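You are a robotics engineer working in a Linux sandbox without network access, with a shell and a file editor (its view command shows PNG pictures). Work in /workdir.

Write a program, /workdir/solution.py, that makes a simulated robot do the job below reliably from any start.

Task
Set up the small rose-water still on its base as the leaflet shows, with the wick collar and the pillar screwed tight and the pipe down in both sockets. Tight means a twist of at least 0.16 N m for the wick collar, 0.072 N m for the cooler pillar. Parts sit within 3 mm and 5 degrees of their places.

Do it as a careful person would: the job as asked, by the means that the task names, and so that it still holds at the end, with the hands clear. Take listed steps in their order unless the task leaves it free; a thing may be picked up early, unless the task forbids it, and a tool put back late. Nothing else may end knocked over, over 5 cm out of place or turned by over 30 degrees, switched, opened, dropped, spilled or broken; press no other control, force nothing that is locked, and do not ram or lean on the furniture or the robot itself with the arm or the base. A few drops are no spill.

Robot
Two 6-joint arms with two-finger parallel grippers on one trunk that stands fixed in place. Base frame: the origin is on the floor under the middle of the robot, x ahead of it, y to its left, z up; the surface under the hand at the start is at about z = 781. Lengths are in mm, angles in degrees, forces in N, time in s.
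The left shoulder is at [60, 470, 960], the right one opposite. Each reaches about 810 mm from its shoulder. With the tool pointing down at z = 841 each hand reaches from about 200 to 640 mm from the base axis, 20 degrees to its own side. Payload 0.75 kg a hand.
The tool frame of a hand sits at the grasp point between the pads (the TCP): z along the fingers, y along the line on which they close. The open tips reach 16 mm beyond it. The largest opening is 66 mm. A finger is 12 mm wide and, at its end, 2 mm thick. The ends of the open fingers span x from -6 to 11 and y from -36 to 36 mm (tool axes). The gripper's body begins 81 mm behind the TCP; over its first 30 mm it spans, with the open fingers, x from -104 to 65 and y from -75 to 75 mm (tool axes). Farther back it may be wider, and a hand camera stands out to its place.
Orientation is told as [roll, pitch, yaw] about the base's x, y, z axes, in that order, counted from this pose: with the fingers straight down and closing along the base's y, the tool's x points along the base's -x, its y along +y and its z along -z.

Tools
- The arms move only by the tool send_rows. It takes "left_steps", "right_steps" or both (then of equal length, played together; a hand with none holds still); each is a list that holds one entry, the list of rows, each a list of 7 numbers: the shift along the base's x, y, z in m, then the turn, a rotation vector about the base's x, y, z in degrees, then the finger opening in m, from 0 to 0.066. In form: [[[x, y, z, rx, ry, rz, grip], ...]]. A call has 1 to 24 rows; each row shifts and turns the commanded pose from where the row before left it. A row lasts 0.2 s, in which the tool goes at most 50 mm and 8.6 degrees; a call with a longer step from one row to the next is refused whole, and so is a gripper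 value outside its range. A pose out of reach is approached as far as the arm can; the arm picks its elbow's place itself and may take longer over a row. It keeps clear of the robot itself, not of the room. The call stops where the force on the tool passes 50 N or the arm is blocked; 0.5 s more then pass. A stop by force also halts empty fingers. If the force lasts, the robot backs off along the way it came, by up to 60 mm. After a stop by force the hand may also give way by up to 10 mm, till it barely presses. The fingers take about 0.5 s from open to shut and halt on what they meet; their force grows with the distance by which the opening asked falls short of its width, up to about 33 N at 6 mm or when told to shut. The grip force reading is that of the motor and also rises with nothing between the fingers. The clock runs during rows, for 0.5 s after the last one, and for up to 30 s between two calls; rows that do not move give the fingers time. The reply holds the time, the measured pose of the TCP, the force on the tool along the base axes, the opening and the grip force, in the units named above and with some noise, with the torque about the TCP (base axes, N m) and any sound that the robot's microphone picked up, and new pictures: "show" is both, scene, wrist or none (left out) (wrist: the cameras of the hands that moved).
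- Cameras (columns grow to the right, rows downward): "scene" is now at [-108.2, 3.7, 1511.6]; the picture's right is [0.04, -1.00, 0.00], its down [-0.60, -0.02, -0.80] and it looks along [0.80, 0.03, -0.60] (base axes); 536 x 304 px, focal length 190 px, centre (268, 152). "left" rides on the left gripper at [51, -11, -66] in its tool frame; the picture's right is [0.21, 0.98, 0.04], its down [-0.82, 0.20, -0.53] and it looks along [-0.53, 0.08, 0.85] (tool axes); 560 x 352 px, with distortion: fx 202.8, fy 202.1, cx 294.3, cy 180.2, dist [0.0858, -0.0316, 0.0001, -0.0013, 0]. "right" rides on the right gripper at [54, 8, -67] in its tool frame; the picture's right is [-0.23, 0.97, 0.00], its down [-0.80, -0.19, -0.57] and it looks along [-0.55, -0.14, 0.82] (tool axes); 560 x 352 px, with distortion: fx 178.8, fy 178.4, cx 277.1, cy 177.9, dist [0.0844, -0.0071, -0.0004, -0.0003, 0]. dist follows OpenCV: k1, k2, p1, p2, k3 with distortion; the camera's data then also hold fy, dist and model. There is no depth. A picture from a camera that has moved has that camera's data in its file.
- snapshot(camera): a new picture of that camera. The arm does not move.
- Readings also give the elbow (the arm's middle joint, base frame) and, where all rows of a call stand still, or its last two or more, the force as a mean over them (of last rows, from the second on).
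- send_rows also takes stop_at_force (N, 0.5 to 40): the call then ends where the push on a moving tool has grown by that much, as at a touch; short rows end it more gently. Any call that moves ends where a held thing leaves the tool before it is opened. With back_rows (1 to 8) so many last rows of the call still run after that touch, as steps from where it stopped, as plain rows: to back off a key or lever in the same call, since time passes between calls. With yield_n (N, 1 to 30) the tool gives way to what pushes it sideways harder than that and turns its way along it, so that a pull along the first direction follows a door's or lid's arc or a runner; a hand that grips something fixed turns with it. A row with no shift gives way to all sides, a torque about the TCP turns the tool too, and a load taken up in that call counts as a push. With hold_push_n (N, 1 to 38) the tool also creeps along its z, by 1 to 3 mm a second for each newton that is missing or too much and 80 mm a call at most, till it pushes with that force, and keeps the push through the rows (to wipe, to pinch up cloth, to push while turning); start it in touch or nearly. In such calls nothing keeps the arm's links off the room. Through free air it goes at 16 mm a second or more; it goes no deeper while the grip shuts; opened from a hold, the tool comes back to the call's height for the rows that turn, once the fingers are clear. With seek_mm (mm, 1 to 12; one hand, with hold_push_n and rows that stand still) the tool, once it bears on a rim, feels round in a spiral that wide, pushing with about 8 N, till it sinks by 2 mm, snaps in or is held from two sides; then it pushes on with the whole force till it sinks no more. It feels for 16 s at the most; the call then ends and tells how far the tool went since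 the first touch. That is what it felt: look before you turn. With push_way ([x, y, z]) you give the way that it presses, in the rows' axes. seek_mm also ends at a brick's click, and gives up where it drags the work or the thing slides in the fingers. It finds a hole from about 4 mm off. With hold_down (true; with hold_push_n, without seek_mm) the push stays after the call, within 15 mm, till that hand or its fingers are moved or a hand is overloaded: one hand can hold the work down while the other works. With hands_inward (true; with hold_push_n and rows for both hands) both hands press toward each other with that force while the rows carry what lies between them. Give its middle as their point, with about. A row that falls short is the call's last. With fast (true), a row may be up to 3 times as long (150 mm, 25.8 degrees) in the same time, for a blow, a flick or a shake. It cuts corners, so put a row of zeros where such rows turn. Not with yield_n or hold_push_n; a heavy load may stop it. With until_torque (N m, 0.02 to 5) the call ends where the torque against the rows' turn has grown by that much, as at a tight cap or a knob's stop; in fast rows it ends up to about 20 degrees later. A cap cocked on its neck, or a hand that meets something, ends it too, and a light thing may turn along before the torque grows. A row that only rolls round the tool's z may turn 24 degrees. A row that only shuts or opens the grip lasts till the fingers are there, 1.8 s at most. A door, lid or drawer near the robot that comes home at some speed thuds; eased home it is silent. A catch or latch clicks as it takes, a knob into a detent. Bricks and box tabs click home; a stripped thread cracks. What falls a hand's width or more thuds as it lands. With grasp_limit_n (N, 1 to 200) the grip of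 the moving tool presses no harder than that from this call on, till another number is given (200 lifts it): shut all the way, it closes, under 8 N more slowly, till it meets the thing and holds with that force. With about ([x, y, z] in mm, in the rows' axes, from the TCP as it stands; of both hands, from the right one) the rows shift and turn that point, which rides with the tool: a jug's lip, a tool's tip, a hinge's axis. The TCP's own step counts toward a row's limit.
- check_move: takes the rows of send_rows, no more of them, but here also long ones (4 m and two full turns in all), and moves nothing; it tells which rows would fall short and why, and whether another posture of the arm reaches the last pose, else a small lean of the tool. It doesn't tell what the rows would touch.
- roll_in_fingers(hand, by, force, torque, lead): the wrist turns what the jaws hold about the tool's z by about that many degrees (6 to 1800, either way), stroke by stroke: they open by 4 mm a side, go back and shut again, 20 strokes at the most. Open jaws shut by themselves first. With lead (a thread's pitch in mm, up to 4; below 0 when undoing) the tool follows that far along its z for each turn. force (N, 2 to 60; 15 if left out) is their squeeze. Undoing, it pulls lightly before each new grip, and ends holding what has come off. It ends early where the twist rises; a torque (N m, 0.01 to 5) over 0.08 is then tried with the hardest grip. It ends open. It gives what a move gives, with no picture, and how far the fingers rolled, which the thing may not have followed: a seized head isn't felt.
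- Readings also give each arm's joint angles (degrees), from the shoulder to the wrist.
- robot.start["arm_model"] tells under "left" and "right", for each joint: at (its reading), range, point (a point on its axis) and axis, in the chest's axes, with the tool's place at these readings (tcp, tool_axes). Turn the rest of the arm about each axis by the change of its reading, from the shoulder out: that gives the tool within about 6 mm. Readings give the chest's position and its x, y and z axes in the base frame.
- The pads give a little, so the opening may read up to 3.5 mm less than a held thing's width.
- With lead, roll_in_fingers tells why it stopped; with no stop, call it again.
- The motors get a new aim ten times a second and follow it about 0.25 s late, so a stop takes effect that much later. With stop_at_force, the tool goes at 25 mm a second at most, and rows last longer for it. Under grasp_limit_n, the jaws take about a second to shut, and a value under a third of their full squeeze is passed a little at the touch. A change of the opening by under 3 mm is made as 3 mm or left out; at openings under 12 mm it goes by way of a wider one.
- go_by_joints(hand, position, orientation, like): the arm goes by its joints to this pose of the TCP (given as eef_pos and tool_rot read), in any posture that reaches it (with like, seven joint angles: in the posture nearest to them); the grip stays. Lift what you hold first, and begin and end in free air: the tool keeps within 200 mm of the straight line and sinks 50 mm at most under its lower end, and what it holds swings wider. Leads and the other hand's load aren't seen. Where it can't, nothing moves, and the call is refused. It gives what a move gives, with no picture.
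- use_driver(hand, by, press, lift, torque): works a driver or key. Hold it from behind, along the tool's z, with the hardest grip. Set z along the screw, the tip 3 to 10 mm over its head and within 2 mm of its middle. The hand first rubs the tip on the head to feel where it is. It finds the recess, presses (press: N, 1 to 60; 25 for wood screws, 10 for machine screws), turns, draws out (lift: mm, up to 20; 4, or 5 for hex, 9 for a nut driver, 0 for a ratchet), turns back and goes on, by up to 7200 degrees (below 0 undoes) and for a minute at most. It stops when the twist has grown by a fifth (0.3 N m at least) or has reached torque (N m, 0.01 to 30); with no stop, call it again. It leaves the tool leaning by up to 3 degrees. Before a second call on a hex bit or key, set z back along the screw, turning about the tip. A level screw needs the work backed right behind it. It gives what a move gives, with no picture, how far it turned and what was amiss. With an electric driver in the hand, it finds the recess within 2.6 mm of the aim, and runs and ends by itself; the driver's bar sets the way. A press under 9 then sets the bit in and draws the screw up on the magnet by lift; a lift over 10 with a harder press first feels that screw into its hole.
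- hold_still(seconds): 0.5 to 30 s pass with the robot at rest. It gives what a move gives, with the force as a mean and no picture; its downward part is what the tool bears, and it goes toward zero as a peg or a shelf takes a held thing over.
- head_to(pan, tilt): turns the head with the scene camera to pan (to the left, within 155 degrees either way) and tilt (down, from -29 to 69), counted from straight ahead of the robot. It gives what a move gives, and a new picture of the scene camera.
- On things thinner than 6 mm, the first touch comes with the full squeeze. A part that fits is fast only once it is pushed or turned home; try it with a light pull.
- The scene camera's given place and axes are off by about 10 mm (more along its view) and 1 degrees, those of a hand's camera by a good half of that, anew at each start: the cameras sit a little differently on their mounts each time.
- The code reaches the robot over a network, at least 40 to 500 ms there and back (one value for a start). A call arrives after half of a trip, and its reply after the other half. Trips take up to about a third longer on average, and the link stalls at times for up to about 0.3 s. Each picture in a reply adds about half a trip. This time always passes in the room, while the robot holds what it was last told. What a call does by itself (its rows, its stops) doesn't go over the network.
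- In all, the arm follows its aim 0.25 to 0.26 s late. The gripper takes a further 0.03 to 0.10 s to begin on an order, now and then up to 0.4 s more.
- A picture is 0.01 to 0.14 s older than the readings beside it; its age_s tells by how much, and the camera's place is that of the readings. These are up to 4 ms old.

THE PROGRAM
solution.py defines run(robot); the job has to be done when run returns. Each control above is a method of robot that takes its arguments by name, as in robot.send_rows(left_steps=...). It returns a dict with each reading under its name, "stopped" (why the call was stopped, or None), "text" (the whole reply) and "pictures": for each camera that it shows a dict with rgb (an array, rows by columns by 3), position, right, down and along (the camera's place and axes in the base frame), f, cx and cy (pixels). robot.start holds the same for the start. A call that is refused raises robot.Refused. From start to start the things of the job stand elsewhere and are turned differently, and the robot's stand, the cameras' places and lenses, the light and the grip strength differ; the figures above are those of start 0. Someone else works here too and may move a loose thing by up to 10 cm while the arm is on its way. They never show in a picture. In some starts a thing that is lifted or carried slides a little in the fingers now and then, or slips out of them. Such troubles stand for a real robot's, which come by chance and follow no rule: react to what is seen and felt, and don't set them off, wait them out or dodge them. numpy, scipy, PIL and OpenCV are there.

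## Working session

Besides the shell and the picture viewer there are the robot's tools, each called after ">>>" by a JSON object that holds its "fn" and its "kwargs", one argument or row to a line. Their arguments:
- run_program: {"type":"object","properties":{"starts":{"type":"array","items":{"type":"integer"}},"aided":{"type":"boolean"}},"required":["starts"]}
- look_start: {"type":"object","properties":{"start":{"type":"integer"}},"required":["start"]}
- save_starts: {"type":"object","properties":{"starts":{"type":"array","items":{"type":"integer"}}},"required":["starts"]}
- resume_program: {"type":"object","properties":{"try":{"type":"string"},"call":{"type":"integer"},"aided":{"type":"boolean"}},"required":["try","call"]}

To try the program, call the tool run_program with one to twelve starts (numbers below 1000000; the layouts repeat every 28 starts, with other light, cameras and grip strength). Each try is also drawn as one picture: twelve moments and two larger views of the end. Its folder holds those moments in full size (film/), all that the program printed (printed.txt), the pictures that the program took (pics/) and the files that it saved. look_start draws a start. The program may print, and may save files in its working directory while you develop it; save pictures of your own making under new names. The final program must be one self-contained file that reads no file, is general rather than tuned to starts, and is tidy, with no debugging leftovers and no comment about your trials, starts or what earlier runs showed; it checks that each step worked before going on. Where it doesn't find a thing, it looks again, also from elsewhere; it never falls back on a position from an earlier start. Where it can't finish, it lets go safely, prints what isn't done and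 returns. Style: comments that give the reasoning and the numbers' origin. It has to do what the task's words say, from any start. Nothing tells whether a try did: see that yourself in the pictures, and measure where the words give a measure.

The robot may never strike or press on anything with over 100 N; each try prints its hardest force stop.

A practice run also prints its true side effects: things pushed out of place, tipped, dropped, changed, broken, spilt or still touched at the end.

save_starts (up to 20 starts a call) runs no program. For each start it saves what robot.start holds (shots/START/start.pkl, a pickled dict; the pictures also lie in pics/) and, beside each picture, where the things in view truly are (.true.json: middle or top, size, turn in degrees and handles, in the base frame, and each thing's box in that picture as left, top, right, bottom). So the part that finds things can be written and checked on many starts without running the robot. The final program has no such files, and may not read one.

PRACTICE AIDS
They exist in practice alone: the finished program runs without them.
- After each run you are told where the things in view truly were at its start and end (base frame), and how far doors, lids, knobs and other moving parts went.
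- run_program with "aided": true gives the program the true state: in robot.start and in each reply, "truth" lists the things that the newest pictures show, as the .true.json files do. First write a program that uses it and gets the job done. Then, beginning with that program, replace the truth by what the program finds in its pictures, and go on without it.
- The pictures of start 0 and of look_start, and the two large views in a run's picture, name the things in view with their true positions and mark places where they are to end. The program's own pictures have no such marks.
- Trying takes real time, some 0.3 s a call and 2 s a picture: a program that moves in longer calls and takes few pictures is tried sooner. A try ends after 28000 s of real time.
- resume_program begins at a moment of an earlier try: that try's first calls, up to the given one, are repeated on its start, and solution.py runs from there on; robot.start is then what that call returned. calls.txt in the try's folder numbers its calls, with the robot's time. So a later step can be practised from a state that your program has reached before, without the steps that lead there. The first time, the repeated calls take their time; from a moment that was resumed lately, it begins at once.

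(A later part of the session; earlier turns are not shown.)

```bash
cd /workdir && cat src/f_*.py src/g_*.py
```

```text
# ======================================================================================
# Finding the things on the table
# ======================================================================================

class Seat:
    """Where a part belongs in the frame of the part that bears it, how far it goes down into or over that,
    and which of its own points leads the way. A screwed part goes the last `thread` mm by turning."""

    def __init__(self, parent, place, depth, lead=(0, 0, 0), thread=0.0, pitch=0.0, torque=0.0):
        self.parent, self.place, self.depth, self.lead = parent, np.array(place, float), depth, np.array(lead, float)
        self.thread, self.pitch, self.torque = thread, pitch, torque


SEATS = {       # in the leaflet's order
    "burner": Seat("base", (*BURNER_WELL, 12), 8.7),
    "collar": Seat("burner", (0, 0, 26.3), 8.7, thread=6.7, pitch=2.0, torque=0.16),
    "ring": Seat("base", (*BURNER_WELL, BASE_TOP), 8.2),
    "pot": Seat("ring", (0, 0, 60.7), 7.6),
    "basket": Seat("pot", (0, 0, 38.5), 46.1),
    "head": Seat("pot", (0, 0, 75), 9.6),
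    "pillar": Seat("base", (*STUD, BASE_TOP), 12.6, thread=4.1, pitch=1.0, torque=0.072),
    "bottle": Seat("base", (*BOTTLE_WELL, 12), 8.7),
    "funnel": Seat("bottle", (0, 0, 58.9), 15.6),
    "drum": Seat("pillar", (0, -EYE[1], 102.5), 31.9, EYE),
    "pipe": Seat("base", (9.5, 0, 193.5), 17),
}
COVERS = {"burner": "ring", "collar": "ring", "ring": "pot", "basket": "head", "pillar": "drum"}
HOLE_DEPTHS = {"drum": 12.0, "pillar": 18.0, "pipe": 18.0, "funnel": 16.0}    # these stand in holes of their board
GRID_STEP = 6.0       # the edge evidence forgives about 3 mm at the distance of the survey pictures
TABLE_GRID = np.mgrid[230:830:GRID_STEP, -780:780:GRID_STEP].reshape(2, -1).T     # all that the hands can reach
SURE = 0.33           # share of the outline: true fits have 0.4 to 0.9, false ones seldom over 0.25


def spots_near(centre, reach, height):
    return np.insert(TABLE_GRID[norm(TABLE_GRID - centre[:2]) < reach], 2, height, axis=1)


def lying_turns(shape):
    """The turns in which a shape can lie: those in which its centre of mass is lower than in the turns nearby."""
    tilt, roll = np.meshgrid(np.arange(0, 181, 3), [0] if shape.round else np.arange(0, 360, 10))
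    rots = about(1, tilt.ravel()) @ about(2, roll.ravel())
    ups = rots[:, 2]
    areas = norm(np.cross(*np.swapaxes(np.diff(shape.triangles, axis=1), 0, 1)))
    corners = np.unique(shape.triangles.reshape(-1, 3), axis=0) - areas @ shape.triangles.mean(1) / areas.sum()
    heights = -(ups @ corners.T).min(1).round(3)
    nearby = cKDTree(ups).query_ball_point(ups, 0.12 if shape.round else 0.3, return_sorted=True)
    return [rots[k] for k, near in enumerate(nearby) if near[heights[near].argmin()] == k and ups[k, 2] < 0.99]


class Slab:
    """A board, or the plate of the base: the frame in the middle of its top, and half its length and width."""

    def __init__(self, frame, half):
        self.frame, self.half = frame, half

    def beyond(self, points):
        local = (points - self.frame[:3, 3]) @ self.frame[:3, :3]
        return np.concatenate([np.abs(local[..., :2]) - self.half, local[..., 2:]], -1)

    def distance(self, points):
        beyond = self.beyond(points)
        return norm(np.maximum(beyond, 0)) + np.minimum(beyond.max(-1), 0)


def find_board(views, spots, top):
    """The rectangle round these spots, at this height, whose sides show best."""
    yaws, margins = np.arange(0, 360, 1.5), np.arange(12, 130, 2)
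    outward, along = np.moveaxis(about(2, yaws)[..., :2], -1, 0)
    offsets = (outward @ spots.T).max(1)[:, None] + margins
    stretch = np.linspace((along @ spots.T).min(1), (along @ spots.T).max(1), 10).T
    points = offsets[..., None, None] * outward[:, None, None] + (stretch[..., None] * along[:, None])[:, None]
    pairs = np.stack([points, points + along[:, None, None]], -2) + top * UP
    shows = sum(edge_support(view, transform(inverse(view.frame), pairs).astype(np.float32))[0].sum(-1)
                for view in views)
    sides = shows.max(1).reshape(4, -1).sum(0).argmax() + len(yaws) // 4 * np.arange(4)
    # Of several clear edges the nearest is the board's own.
    clear = np.minimum(shows[sides], 0.6 * shows[sides].max(1, keepdims=True))
    high, low = offsets[sides, clear.argmax(1)].reshape(2, 2) + 2
    return Slab(pose(rot=about(2, yaws[sides[0]])) @ pose([*(high - low) / 2, top]), (high + low) / 2)


class Scene:
    def __init__(self):
        self.things, self.lost, self.boards, self.clutter = {}, set(), [], np.zeros((0, 3))
        self.table, self.front, self.scale = None, None, 1.0

    def others(self, thing):
        """All other things whose places are known."""
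        return [other for other in self.things.values()
                if other is not thing and not any(other.goes_with(lost) for lost in self.lost - {thing})]

    def slabs(self):
        base = self.things["base"]
        return self.boards + [Slab(moved(base.frame, self.scale * BASE_TOP * UP), self.scale * BASE_HALF)]

    def ground(self, spots, margin=0.0):
        """The points of the table or the slabs at these spots, with the slabs made larger by a margin."""
        points = np.c_[spots, np.full(len(spots), self.table)]
        for slab in self.slabs():
            points[slab.beyond(points)[:, :2].max(1) < margin, 2] = slab.frame[2, 3]
        return points

    def seat(self, name):
        """The frame that a part is to have. Round parts on the base take their bearing from it."""
        seat, base = SEATS[name], self.things["base"]
        parent = self.things[seat.parent]
        place, rot = parent.frame[:3, 3], (base if parent.goes_with(base) else parent).frame[:3, :3]
        if name == "pipe" and self.seated("drum"):
            first, second = self.things["head"].at(72 * UP), self.things["drum"].at(78 * UP)      # in the sockets
            return pose([*(first + second)[:2] / 2, base.at(seat.place)[2]], about(2, heading(second - first)))
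        return pose(place, rot) @ pose(self.scale * seat.place)

    def seated(self, name):
        return self.things[name].carrier is self.things[SEATS[name].parent]

    def misfit(self, name):
        """How far a part is beside its seat, above it, and turned from it."""
        thing, lead = self.things[name], self.scale * SEATS[name].lead
        frame = pose(-lead) @ inverse(self.seat(name)) @ thing.frame @ pose(lead)
        angle = angle_between(frame[:3, 2], UP) if thing.shape.round else norm(turn_vector(frame[:3, :3]))
        return norm(frame[:2, 3]), frame[2, 3], angle

    def settle(self, name):
        """Note whether a part is in its seat, going by where it was last seen."""
        beside, above, angle = self.misfit(name)
        home = beside < 4 and -4 < above < 3 + SEATS[name].thread and angle < 6
        self.things[name].ride_on(self.things[SEATS[name].parent] if home else None)
        return home

    def overlaps(self, thing):
        """Whether the thing shares its room with another part, as it does when taken for one that looks alike."""
        skins = [other.at(other.shape.skin) for other in self.others(thing)
                 if other.name != "base" and not other.goes_with(thing) and norm(other.middle - thing.middle) < 150]
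        return bool(skins) and np.mean(cKDTree(np.vstack(skins)).query(thing.at(thing.shape.skin[::7]))[0] < 4) > 0.12

    def search(self, thing, views, spots, turns=(np.eye(3),)):
        """Put a thing where it matches best, resting on one of these spots in one of these turns with any yaw.
        Tells whether that match is a sure one."""
        middle, frames = thing.scale * thing.shape.middle, []
        for rot in turns:
            edge = (thing.scale * thing.shape.edge - middle) @ rot.T
            places = spots - edge[:, 2].min() * UP
            any_yaw = thing.shape.round and abs(rot[2, 2]) > 0.99
            for yaw in [0] if any_yaw else np.arange(0, 360, np.degrees(1.5 * GRID_STEP / norm(edge[:, :2]).max())):
                frames.append(likeliest(thing, pose(places, about(2, yaw) @ rot) @ pose(-middle), views,
                                        3 + 40 // len(views), len(spots) // (15 if any_yaw else 100)))
        frames = likeliest(thing, likeliest(thing, np.vstack(frames), views, 20, 600), views, 64, 600)
        found = []
        while len(frames) and len(found) < 6:
            thing.frame = frames[0]
            lean = 0 if thing.frame[2, 2] > 0.99 else 8
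            shake(thing, views, [4, 4, 3, lean, lean, 300 / thing.shape.radius], tries=200)
            if not thing.shape.round:
                thing.frame = likeliest(thing, thing.frame @ pose(rot=about(2, np.arange(0, 360, 3))), views, 64, 1)[0]
            shake(thing, views, [2, 2, 2, lean, lean, 150 / thing.shape.radius], tries=200)
            found.append(thing.frame)
            frames = frames[(norm((frames - frames[0])[:, :3] @ [*middle, 1]) > 20)
                            | (angle_between(frames[:, :3, 2], frames[0, :3, 2]) > 35)]
        for frame in likeliest(thing, np.array(found), views, 64, 6):
            thing.frame, lean = frame, 0 if frame[2, 2] > 0.99 else 4
            share = fit(thing, views, [2, 2, 2, lean, lean, 3, 0], self.others(thing))[0]
            dbg("   found?", thing.name, thing.middle.round(), angle_between(thing.frame[:3, 2], UP).round(), likeness(thing, thing.frame[None], views).round(2), round(share, 2), self.overlaps(thing))
            if share > SURE and likeness(thing, thing.frame[None], views) > 0.2 and not self.overlaps(thing):
                return True
        return False

    def find(self, thing, views):
        """Look all over the table for a thing, however it may stand or lie."""
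        self.lost.add(thing)
        trials = [(spots_near(thing.middle, 260, self.table), [np.eye(3)])]
        if thing.name != "base":
            spots = np.unique(np.vstack([self.ground(TABLE_GRID, margin) for margin in (-15, 15)]), axis=0)
            trials = [(spots, [np.eye(3), *lying_turns(thing.shape)])]
            if thing.name in HOLE_DEPTHS:
                trials.append((spots[spots[:, 2] > self.table] - HOLE_DEPTHS[thing.name] * UP, [np.eye(3)]))
        found = [thing.frame for spots, turns in trials if self.search(thing, views, spots, turns)]
        if found:
            thing.frame = likeliest(thing, np.array(found), views, 64, 1)[0]
            self.lost.remove(thing)

    def explore(self, views, landmarks):
        """Find the table's height, the size of the kit, the boards and the parts on them."""
        self.things = {name: Thing(name, np.eye(4)) for name in ("base", *SEATS)}
        self.lost, self.boards = set(self.things.values()), []
        # Most landmarks lie on the table or on the boards. The table is near 781, give or take 1 cm for the
        # robot's stand and as much for the calibration.
        levels = np.arange(758.0, 805)
        heights = landmarks[norm(landmarks[:, :2] - [450, 0]) < 550, 2] - levels[:, None]
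        self.table = levels[sum(np.exp(-((heights - top) / 3) ** 2) for top in (0, BASE_TOP, BOARD_TOP)).sum(1).argmax()]
        base = self.things["base"]
        for base.scale in (1.0, 0.97, 1.03):
            if self.search(base, views, spots_near([530, 0], 260, self.table)):
                break
        else:
            raise Failure("the base is nowhere to be seen")
        for _ in range(2):
            fit(base, views, [2, 2, 3, 0, 0, 2, 3])
        self.table, self.scale = base.frame[2, 3], base.scale
        self.lost.remove(base)
        for thing in self.lost:
            thing.scale = self.scale
        for group in (("pot", "ring", "head", "burner", "basket"), ("pillar", "bottle", "drum", "pipe", "collar")):
            places = []
            for thing in map(self.things.get, group):
                height = self.table + BOARD_TOP - HOLE_DEPTHS.get(thing.name, 0)
                area = (np.mean(places, 0), 260) if places else (base.middle, 700)
                if self.search(thing, views, spots_near(*area, height)):
                    self.lost.remove(thing)
                    places.append(thing.frame[:3, 3])
            if len(places) < 3:
                raise Failure(f"the board of the {group[0]} is nowhere to be seen")
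            self.boards.append(find_board(views, np.array(places), self.table + self.scale * BOARD_TOP))
        pipe = self.things["pipe"]
        pipe.frame = likeliest(Thing("pipe ends", pipe.frame, self.scale), pipe.frame @ pose(rot=about(2, [0, 180])),
                               views, 64, 1)[0]
        for thing in [thing for thing in self.things.values() if thing in self.lost]:
            self.find(thing, views)
        self.front = min(thing.middle[0] for thing in self.others(None))
        skins = cKDTree(np.vstack([thing.at(thing.shape.skin) for thing in self.others(None)]))
        landmarks = landmarks[(landmarks[:, 2] > self.table + 35) & (skins.query(landmarks)[0] > 30)]
        # A lone landmark in the air is a false match.
        self.clutter = landmarks[(norm(landmarks - landmarks[:, None]) < 45).sum(1) >= 3]

    def review(self, views, arms):
        """Check all things that no hand has against new pictures, and search for those that are gone."""
        things = [thing for thing in self.things.values() if thing.carrier not in arms]
        for thing in (thing for thing in things if thing.root not in self.lost):
            before, lean, yaw = thing.frame, 0 if thing.name == "base" else 2, 0 if thing.shape.round else 3
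            spread = np.array([2, 2, 2, lean, lean, yaw])
            share, length = match(thing, views, spread, 5 * spread, self.others(thing), axes=before[:3, :3])
            dbg("   review", thing.name, round(share, 2), round(length), difference(thing.frame, before).round(1))
            # A part inside or under others shows too little to be judged, and it cannot have left.
            covered = thing.name in COVERS and self.seated(COVERS[thing.name])
            if length < 150 or covered or share < SURE:
                thing.frame = before
                if length >= 150 and not covered:
                    self.lost.add(thing)
            elif thing.name != "base":
                self.settle(thing.name)
        for thing in (thing for thing in things if thing in self.lost):
            thing.ride_on(None)
            self.find(thing, views)
            if thing not in self.lost and thing.name != "base":
                self.settle(thing.name)
        if self.things["base"] in self.lost:
            raise Failure("the base is nowhere to be seen")
# ======================================================================================
# Room for the arms
# ======================================================================================

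def ball_row(first, last, count):
    return np.linspace(first, last, count)


# The hand as balls (x, y, z, radius) in its tool frame: the fingers' rail, the small camera, the large
# one with its mount, and the wrist motor; then one finger by its edges, with y counted from its pad.
HAND_BALLS = np.vstack([ball_row((x, -62, -90, 20), (x, 62, -90, 20), 6) for x in (-20, 10)]
                       + [ball_row((52, 0, -80, 21), (35, 0, -105, 25), 2),
                          ball_row((-90, 0, -119, 37), (-50, 0, -125, 30), 2),
                          ball_row((0, 0, -125, 42), (0, 0, -200, 45), 3)])
FINGER_BALLS = np.vstack([ball_row((2.5 + 2.5 * side, 1, 15, 1), (2 + 24 * side, y, -56, 5), 11)
                          for side in (-1, 1) for y in (10, 27)])
JOINT_LIMITS = np.array([[-70, -60, 20, -165, 15, -170], [110, 67, 165, 165, 122, 170]])


def within_limits(q):
    return ((q > JOINT_LIMITS[0]) & (q < JOINT_LIMITS[1])).all(-1)


def tool_balls(gap):
    return np.vstack([HAND_BALLS] + [(FINGER_BALLS + [0, gap / 2, 0, 0]) * [1, side, 1, 1] for side in (-1, 1)])


def arm_balls(arm, q, balls):
    """Centres and radii of the forearm's balls and of these balls that ride on the tool."""
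    elbow, wrist, _ = forward(arm.hand, q + arm.errors[:6])
    forearm = np.stack(np.linspace(elbow, wrist, 7), -2)
    return (np.concatenate([forearm, transform(true_tool(arm.hand, arm.errors, q), balls[:, :3])], -2),
            np.r_[np.full(7, 42.0), balls[:, 3]])


def ball_gap(first, second):
    """The least distance between two sets of balls; either may come in batches."""
    a, b = first[0].astype(np.float32), second[0].astype(np.float32)
    gaps = -2 * a @ np.swapaxes(b, -1, -2)
    gaps += (a * a).sum(-1)[..., None] + 1
    gaps += (b * b).sum(-1)[..., None, :]
    return (np.sqrt(gaps, out=gaps) - (first[1][:, None] + second[1]).astype(np.float32)).min((-1, -2))


def load_balls(thing, tool):
    points = transform(inverse(tool), thing.at(thing.shape.skin))
    points = points[np.unique(np.rint(points / 14), axis=0, return_index=True)[1]]
    return np.c_[points, np.full(len(points), 3.0)]


PARKED = np.array([0.0, -22, 100, 0, 85, 0])
CLUTTER_SIZE = 22.0       # how far a foreign thing is taken to reach beyond the landmarks on it


class Room:
    """What an arm has to keep clear of: the table with its boards, the things, the clutter, the other arm."""

    def __init__(self, scene, arm, taken=None, other_at=None):
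        self.arm, self.table, self.slabs = arm, scene.table, scene.slabs()
        self.carried = [thing for thing in scene.others(None) if thing.goes_with(arm)]
        skins = [thing.at(thing.shape.skin) for thing in scene.others(None)
                 if thing not in self.carried and not thing.goes_with(taken)]
        self.trees = [(cKDTree(np.vstack(skins), balanced_tree=False, compact_nodes=False), 0.0),
                      (cKDTree(scene.clutter), CLUTTER_SIZE)]
        self.other = arm_balls(arm.other, arm.other.q if other_at is None else other_at, tool_balls(arm.other.gap))

    def distance(self, points, enough):
        return np.min([points[..., 2] - self.table] + [slab.distance(points) for slab in self.slabs]
                      + [tree.query(points, distance_upper_bound=enough + size)[0] - size for tree, size in self.trees], 0)

    def clearance(self, q, balls, enough=25.0):
        centres, radii = arm_balls(self.arm, q, balls)
        gaps = [(self.distance(centres[..., group, :], radii[group].max() + enough) - radii[group]).min(-1)
                for group in (radii <= 10, radii > 10)]
        return np.minimum(np.min(gaps + [ball_gap((centres, radii), self.other)], 0), enough)

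    def route(self, goal):
        """Stations of a free way to a posture: straight if possible, else lifted and drawn in at either end."""
        arm = self.arm
        balls = np.vstack([tool_balls(max(arm.gap, arm.opening))] + [load_balls(thing, arm.tool) for thing in self.carried])
        ends = true_tool(arm.hand, arm.errors, np.array([arm.wanted, goal]))

        def retreats(q, tool):
            inward = unit((shoulder(arm.hand) - tool[:3, 3]) * [1, 1, 0])
            lifted = [arm.joints_for(moved(tool, up * UP + back * inward))
                      for up, back in ((50, 0), (40, 60), (110, 20), (80, 140), (170, 70), (250, 100))]
            return [q] + [q for q in lifted if within_limits(q)] + [np.r_[q[0], PARKED[1:]]]

        def spare(a, b):
            # The margin grows to 25 mm away from the ends, where the arm is fast and strays most.
            way = np.linspace(a, b, int(np.abs((b - a) * [1, 1, 1, .4, .4, .3]).max() / 1.5) + 2)
            far = norm(true_tool(arm.hand, arm.errors, way)[:, None, :3, 3] - ends[:, :3, 3]).min(1)
            return (self.clearance(way, balls) - np.clip(0.3 * far - 3, -3, 25))[1:-1].min(initial=0)

        outs, ins = retreats(arm.wanted, ends[0]), retreats(goal, ends[1])
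        outs, ins = [(q, spare(arm.wanted, q)) for q in outs], [(q, spare(q, goal)) for q in ins]
        ways = sorted(((np.array([arm.wanted, a, b, goal]), min(x, y)) for a, x in outs for b, y in ins),
                      key=lambda way: np.abs(np.diff(way[0], axis=0)).max(1).sum())
        best, most = None, -8.0
        for way, room in ways:
            if room > most and (room := min(room, spare(way[1], way[2]))) > most:
                best, most = way[1:], room
        if best is None:
            raise Failure(f"the {arm.hand} arm has no free way")
        return best
```

```bash
cd /workdir && cat src/h_*.py
```

```text
# ======================================================================================
# Planning holds
# ======================================================================================

BEARINGS = np.arange(0.0, 360.0, 10.0)
SLACK = 14.0        # how much wider than a part the fingers open round it
HANDOVER = 14.0     # what passing a part to the other hand costs, in the units of strain()
RELAY = 28.0        # and what it costs to stand it on the table for the other hand
BETWEEN = np.array([420.0, 0.0])      # a spot that both hands reach with ease


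class Grip:
    """A round section of a part that the pads can take: its width, the height down to which the fingertips
    may go, and how far they pass its axis. The frame's z is the section's axis."""

    def __init__(self, width, low, beyond, frame=np.eye(4), aside=0.0, tilts=(0, 70), cost=0.0):
        self.width, self.low, self.beyond, self.frame, self.aside, self.cost = width, low, beyond, frame, aside, cost
        self.tilts = np.outer([1, -1], np.arange(tilts[0], tilts[1] + 1, 5.0)).ravel()

    def tools(self, scale):
        """The tool's poses in the part's frame, for each tilt all the bearings."""
        bearing, tilt = (x.ravel() for x in np.meshgrid(BEARINGS, self.tilts))
        lean = np.radians(np.abs(tilt))
        height = scale * self.low + np.maximum(self.beyond * np.cos(lean) + 3.5 * np.sin(lean), 5)    # tips are 7 wide
        return (pose(scale * self.frame[:3, 3], self.frame[:3, :3] @ about(2, bearing))
                @ pose(np.multiply.outer(height, UP) + [0, scale * self.aside, 0], about(1, -tilt) @ TOOL_DOWN)
                @ pose(self.beyond * UP - np.where(tilt[:, None] == 0, PAD * UP, PAD)))


UPSIDE_DOWN = pose(rot=about(0, 180))
GRIPS = {
    "burner": [Grip(50, 10.5, 9, tilts=(0, 90)), Grip(50, -15, 9, UPSIDE_DOWN, tilts=(55, 90)),
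               Grip(28.6, 28, 8, cost=3)],       # its neck, or later the collar on it
    "collar": [Grip(28.6, 2.5, 8), Grip(28.6, -11, 8, UPSIDE_DOWN)],
    "ring": [Grip(4, low, 10, frame, side * 46.8, (0, 60), cost)
             for side in (-1, 1) for low, frame, cost in ((51, np.eye(4), 0), (57, np.eye(4), 3), (-15, UPSIDE_DOWN, 0))],
    "pot": [Grip(56, 69.5, 10, tilts=(0, 80))],
    "basket": [Grip(11.2, 47, 8), Grip(41.4, -20, 8, UPSIDE_DOWN, tilts=(50, 90), cost=3)],
    "head": [Grip(21.4, 65.5, 10), Grip(45.4, -8.5, 6, UPSIDE_DOWN, cost=5)],
    "pillar": [Grip(16.6, 100, 12, tilts=(0, 90)), Grip(16.6, 60, 12, tilts=(50, 90)),
               Grip(16.6, 70, 4, tilts=(50, 120), cost=8)],
    "bottle": [Grip(40, 24, 11, tilts=(0, 90)), Grip(21, 61, 9, cost=4), Grip(40, -20, 11, UPSIDE_DOWN)],
    "funnel": [Grip(41.4, 28, 9, tilts=(0, 90)), Grip(11.8, -14, 8, UPSIDE_DOWN, tilts=(0, 80)),
               Grip(41.4, -39, 6, UPSIDE_DOWN, tilts=(20, 85), cost=5)],
    "drum": [Grip(21.4, 73, 9), Grip(56, 40, 12, tilts=(0, 90), cost=2)],
    "pipe": [Grip(17.4, along - 5, beyond, pose([0, 0, PIPE_HEIGHT], about(1, 90)), tilts=(40, 140), cost=cost)
             for along, beyond, cost in ((3, 10, 0), (-17, 10, 5), (17, 10, 4), (-10, 5, 12), (10, 5, 12))],
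}


def strain(q):
    """How awkward a posture is: a stretched elbow, a straight or twisted wrist and joints near their ends count."""
    over = np.maximum(np.stack([52 - q[..., 2], 35 - q[..., 4], q[..., 4] - 105, q[..., 1] - 55,
                                (np.abs(q[..., 3]) - 25) / 4, (np.abs(q[..., 5]) - 60) / 8], -1), 0)
    return np.where(within_limits(q), (over ** 2).sum(-1) / 60, np.inf)


def stand_off(tool, distance=55.0, rise=0.5):
    return moved(tool, distance * unit(rise * UP - tool[..., :3, 2]))


def swung(hold, angles, pitch=0.0):
    """The tool's poses in a part's frame as it screws about the part's axis."""
    return pose(np.multiply.outer(angles, UP) * pitch / 360, about(2, angles)) @ hold


def tool_costs(room, tools, widths, lift=0.0, rise=0.5):
    """The cost of each pose of a tool that has to open there, draw back, and go straight up by `lift`."""
    q = room.arm.joints_for(np.stack([tools, moved(tools, lift * UP), stand_off(tools, rise=rise)]))
    # The camera sees what is under a thing only from the lower side of a leaning hand.
    costs = strain(q[:2]).mean(0) + np.where(within_limits(q[2]), 8 * np.maximum(tools[:, 2, 0], 0), np.inf)
    for width in np.unique(widths):
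        some = np.nonzero(np.isfinite(costs) & (widths == width))[0]
        if len(some):
            balls = tool_balls(min(width + SLACK, FULL_OPENING))
            body, tips = (room.clearance(q[::2, some], part, 15).min(0)
                          for part in (balls[balls[:, 2] < -10], balls[balls[:, 2] >= -10]))
            costs[some] += np.where((body > 3) & (tips > 0.5), (15 - body) ** 2 / 12 + np.maximum(5 - tips, 0), np.inf)
    return costs


class Holds:
    """All ways to hold one thing, as flat arrays: the tool's pose in its frame, the width, a cost.
    If a hand has the thing already, that hold comes first."""

    def __init__(self, thing, holder=None):
        self.thing = thing
        kinds = [(grip.tools(thing.scale), grip.width * thing.scale, grip.cost) for grip in GRIPS[thing.name]]
        if holder:
            kinds.insert(0, (swung(holder.hold, BEARINGS), holder.gap, 0.0))
        skin, costs = cKDTree(thing.scale * thing.shape.skin), []
        for tools, width, cost in kinds:
            # The thing may touch the hand nowhere but at the pads.
            balls = tool_balls(width + 6)
            touch = skin.query(transform(tools, balls[:, :3]), distance_upper_bound=50)[0] < balls[:, 3]
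            costs.append(np.where(touch.any(1), np.inf, cost + 2 * (1 - tools[:, 2, 2] ** 2)))
        if holder:
            costs[0][:] = 0
        self.tools, self.cost = np.vstack([kind[0] for kind in kinds]), np.concatenate(costs)
        self.widths = np.concatenate([np.full(len(tools), width) for tools, width, _ in kinds])

    def costs_at(self, room, frame, lift, any_bearing=False):
        costs = tool_costs(room, frame @ self.tools, self.widths, lift)
        return np.repeat(costs.reshape(-1, len(BEARINGS)).min(1), len(BEARINGS)) if any_bearing else costs

    def hand_balls(self, index):
        """The hand at these holds, with its fingers both shut and open."""
        widths, kind = np.unique(self.widths[index], return_inverse=True)
        balls = np.array([np.vstack([tool_balls(width), tool_balls(width + SLACK)[len(HAND_BALLS):]]) for width in widths])
        return transform(self.tools[index], balls[kind, :, :3]), balls[0, :, 3]

    def chain(self, take, put):
        """The cheapest sequence of (arm, hold) from taking the thing to putting it, with up to two handovers.
        `take` and `put` give each arm's cost for each hold."""
        best, lowest = [], np.inf
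        for count in (1, 2, 3):
            for arm in take:
                arms = [arm, arm.other, arm][:count]
                costs = np.tile(self.cost, (count, 1))
                costs[0] += take[arm]
                costs[-1] += put[arms[-1]] + (count - 1) * HANDOVER
                if costs.min(1).sum() >= lowest or any(arm.load not in (None, self.thing) for arm in arms):
                    continue
                odds = np.exp((costs.min(1, keepdims=True) - costs) / 8)
                tries = np.array([RANDOM.choice(len(row), 150000, p=row / row.sum()) for row in odds])
                apart = angle_between(self.tools[tries[1:], :3, 2], self.tools[tries[:-1], :3, 2])
                totals = np.take_along_axis(costs, tries, 1).sum(0) + np.maximum(120 - apart, 0).sum(0) / 4
                for some in np.split(np.argsort(totals + RANDOM.uniform(0, 4, len(totals)))[:20000], 100):
                    if totals[some].mean() + 5 > lowest:
                        break
                    for first, second in zip(tries[:, some], tries[1:, some]):
                        gap = ball_gap(self.hand_balls(first), self.hand_balls(second))
                        totals[some] += np.where(gap > 4, np.maximum(12 - gap, 0), np.inf)
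                    if totals[some].min() < lowest:
                        best, lowest = list(zip(arms, tries[:, some[totals[some].argmin()]])), totals[some].min()
        return best, lowest


def meeting_place(scene, thing, hands, lean):
    """A frame in the air for a thing, leaning by `lean` at the most, that suits all (arm, hold, width) of `hands`.
    It is low and well over the table, in case of a slip."""
    count = 20000
    spots = RANDOM.uniform([scene.front, -160, scene.table + 60], [scene.front + 220, 160, scene.table + 350], (count, 3))
    tilts = np.degrees(np.arccos(RANDOM.uniform(np.cos(np.radians(lean)), 1, count)))
    rots = about(2, RANDOM.uniform(0, 360, count)) @ about(1, tilts) @ about(2, RANDOM.uniform(0, 360, count))
    frames = pose(spots, rots) @ pose(-thing.scale * thing.shape.middle)
    costs = (spots[:, 2] - scene.table) / 50 + tilts / 60 + np.maximum(scene.front + 70 - spots[:, 0], 0) / 20
    some = np.argsort(costs + sum(strain(arm.joints_for(frames @ tool)) for arm, tool, _ in hands))[:800]
    frames, costs = frames[some], costs[some]
    for arm, tool, width in hands:
        room = Room(scene, arm, thing, PARKED)
        costs += tool_costs(room, frames @ tool, width, rise=0)
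        alive = np.isfinite(costs)
        if not alive.any():
            raise Failure(f"the hands can meet nowhere with the {thing.name}")
        balls = np.vstack([tool_balls(width), load_balls(thing, thing.frame @ tool)])
        costs[alive] += 40 - room.clearance(arm.joints_for(frames[alive] @ tool), balls, 40)
    dbg("  meet", costs.min().round(1), spots[some][costs.argmin()].round(), tilts[some][costs.argmin()].round())
    return frames[costs.argmin()], costs.min()


def allowed_lean(thing):
    """Vessels with something in them stay about upright."""
    return 35 if thing.name in ("burner", "pot", "basket") and thing.frame[2, 2] > 0.75 else 180


def plan_passage(scene, arms, thing, put):
    """The list of (arm, hold, width) by which a thing gets into a hold for which put(holds, room) gives a low cost."""
    holder = next((arm for arm in arms if arm.load is thing), None)
    holds = Holds(thing, holder)
    rooms = {arm: Room(scene, arm, thing, PARKED if arm.other.load in (None, thing) else None) for arm in arms}
    if holder:
        take = {arm: np.full(len(holds.cost), np.inf) for arm in arms}
        take[holder][0] = 0
    else:
        take = {arm: holds.costs_at(rooms[arm], thing.frame, 40) for arm in arms}
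    put = {arm: put(holds, rooms[arm]) for arm in arms}
    best, lowest = None, np.inf
    for attempt in range(10):
        chain, cost = holds.chain(take, put)
        hands = [(arm, holds.tools[index], holds.widths[index]) for arm, index in chain]
        with suppress(Failure):
            cost += sum(meeting_place(scene, thing, pair, allowed_lean(thing))[1] for pair in zip(hands, hands[1:]))
            if cost < lowest:
                best, lowest = hands, cost
        if len(chain) < 2 or lowest < 45 + 20 * attempt:
            break
        # The next attempt is steered toward other tilts.
        for _, index in chain:
            holds.cost += 3 * (norm(holds.tools[:, 2, :3] - holds.tools[index, 2, :3]) < 0.25)
    if best is None:
        raise Failure(f"no hand can bring the {thing.name} to its place")
    dbg(thing.name, round(lowest, 1), [(a.hand, round(w), round(angle_between(t[:3, 2], -UP))) for a, t, w in best])
    return best


def best_stroke(costs):
    """For each row of holds the run of bearings that gives the longest clockwise stroke for its strain.
    Returns, by the hold that a stroke starts at, its price and its length."""
    rows, spans = costs.reshape(-1, len(BEARINGS)), np.arange(2, 25)
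    worst = np.maximum.accumulate([np.roll(rows, k, 1).ravel() for k in range(spans[-1] + 1)])
    prices = worst[spans] + 150 / spans[:, None]
    return prices.min(0), BEARINGS[spans[prices.argmin(0)]]


def plan_strokes(scene, arms, thing, rise):
    """The arm, the hold at which its strokes begin, the width there, and the length of a stroke."""
    holds, plans = Holds(thing), []
    for arm in arms:
        room = Room(scene, arm, thing, None if arm.other.load else PARKED)
        costs = np.maximum(*(tool_costs(room, thing.frame @ pose(-sunk * UP) @ holds.tools, holds.widths, rise=rise)
                             for sunk in (0, max(scene.misfit(thing.name)[1], 0))))
        # In the air the part can be turned to the hand, which then only has to roll.
        prices, spans = best_stroke(costs + holds.cost * (1 if rise else 20))
        index = prices.argmin()
        plans.append((prices[index], arm, holds.tools[index], holds.widths[index], spans[index]))
    price, *plan = min(plans, key=lambda plan: plan[0])
    dbg("  strokes", round(price, 1), plan[0].hand, angle_between(plan[1][:3, 2], -UP).round(), plan[1][2, 3].round(), plan[3])
    if not np.isfinite(price):
        raise Failure(f"no hand has room to turn the {thing.name}")
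    return plan


def hold_like(arm, width, tilt, leeway=40):
    """Costs for plan_passage() that ask for this arm (or any), a section of about this width, and about this tilt."""
    return lambda holds, room: np.where((arm in (None, room.arm)) & (np.abs(holds.widths - width) < 12),
                                        (angle_between(holds.tools[:, :3, 2], -UP) - tilt) ** 2 / leeway, np.inf)


def direct_cost(scene, arm, thing, put):
    """What it costs one arm to take a thing with a hold that also serves put()."""
    holds, room = Holds(thing), Room(scene, arm, thing, PARKED)
    return (holds.cost + holds.costs_at(room, thing.frame, 40) + put(holds, room)).min()


def hold_for(frame, lift):
    """Costs for plan_passage() that ask for a hold with which the thing can be let down into this frame."""
    return lambda holds, room: holds.costs_at(room, frame, lift, holds.thing.shape.round)


def resting_places(scene, thing):
    """Frames in which a thing can rest clear of the others, and their costs. Upright and between the arms is best."""
    count, size = 6000, thing.scale * thing.shape.radius
    stances = np.array([np.eye(3)] * 4 * (thing.name not in HOLE_DEPTHS) + lying_turns(thing.shape))
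    rots = about(2, RANDOM.uniform(0, 360, count)) @ stances[RANDOM.integers(len(stances), size=count)]
    spots = RANDOM.normal(BETWEEN, [60, 120], (count, 2))
    low, high = (scene.ground(spots, side * size) for side in (-1, 1))
    middles = high - (thing.scale * (thing.shape.edge[::5] - thing.shape.middle) @ rots[:, 2].T).min(0)[:, None] * UP
    skins = cKDTree(np.vstack([scene.clutter] + [other.at(other.shape.skin[::5]) for other in scene.others(thing)]))
    free = (low[:, 2] == high[:, 2]) & (skins.query(middles)[0] > size + 15) & (spots[:, 0] > scene.front + 20)
    costs = 40 * (rots[:, 2, 2] < 0.99) + norm(spots - BETWEEN) / 5
    return (pose(middles, rots) @ pose(-thing.scale * thing.shape.middle))[free], costs[free]


def vantage(scene, arm, tool, mouth):
    """A pose near that of `tool` from which the camera sees the mouth of a seat past the fingers and their load."""
    shifts = RANDOM.uniform([-100, -100, 0], [100, 100, 70], (200, 3)) * np.linspace(0, 1, 200)[:, None] ** 0.5
    tools, load = moved(tool, shifts), arm.load
    rim = transform(mouth, about(2, BEARINGS[::3]) @ [25, 0, 0])
    # Fingers and load keep their places in the picture, so the last picture tells what they would hide.
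    points = transform(arm.view.tool @ inverse(tools), rim).reshape(-1, 3)
    triangles = transform(arm.view.tool @ load.local, load.scale * load.shape.triangles)
    seen = (arm.view.sees(points) & ~hidden(arm.view.eye, points, triangles)).reshape(len(tools), -1).mean(1)
    q = arm.joints_for(tools)
    costs = strain(q) + norm(shifts) / 10 - 40 * seen
    alive = np.isfinite(costs)
    if alive.any():
        balls = np.vstack([tool_balls(arm.gap), load_balls(load, arm.tool)])
        costs[alive] -= 4 * Room(scene, arm).clearance(q[alive], balls)
    dbg("   vantage", shifts[costs.argmin()].round(), seen[0].round(1), seen[costs.argmin()].round(1))
    return tools[costs.argmin()]
```

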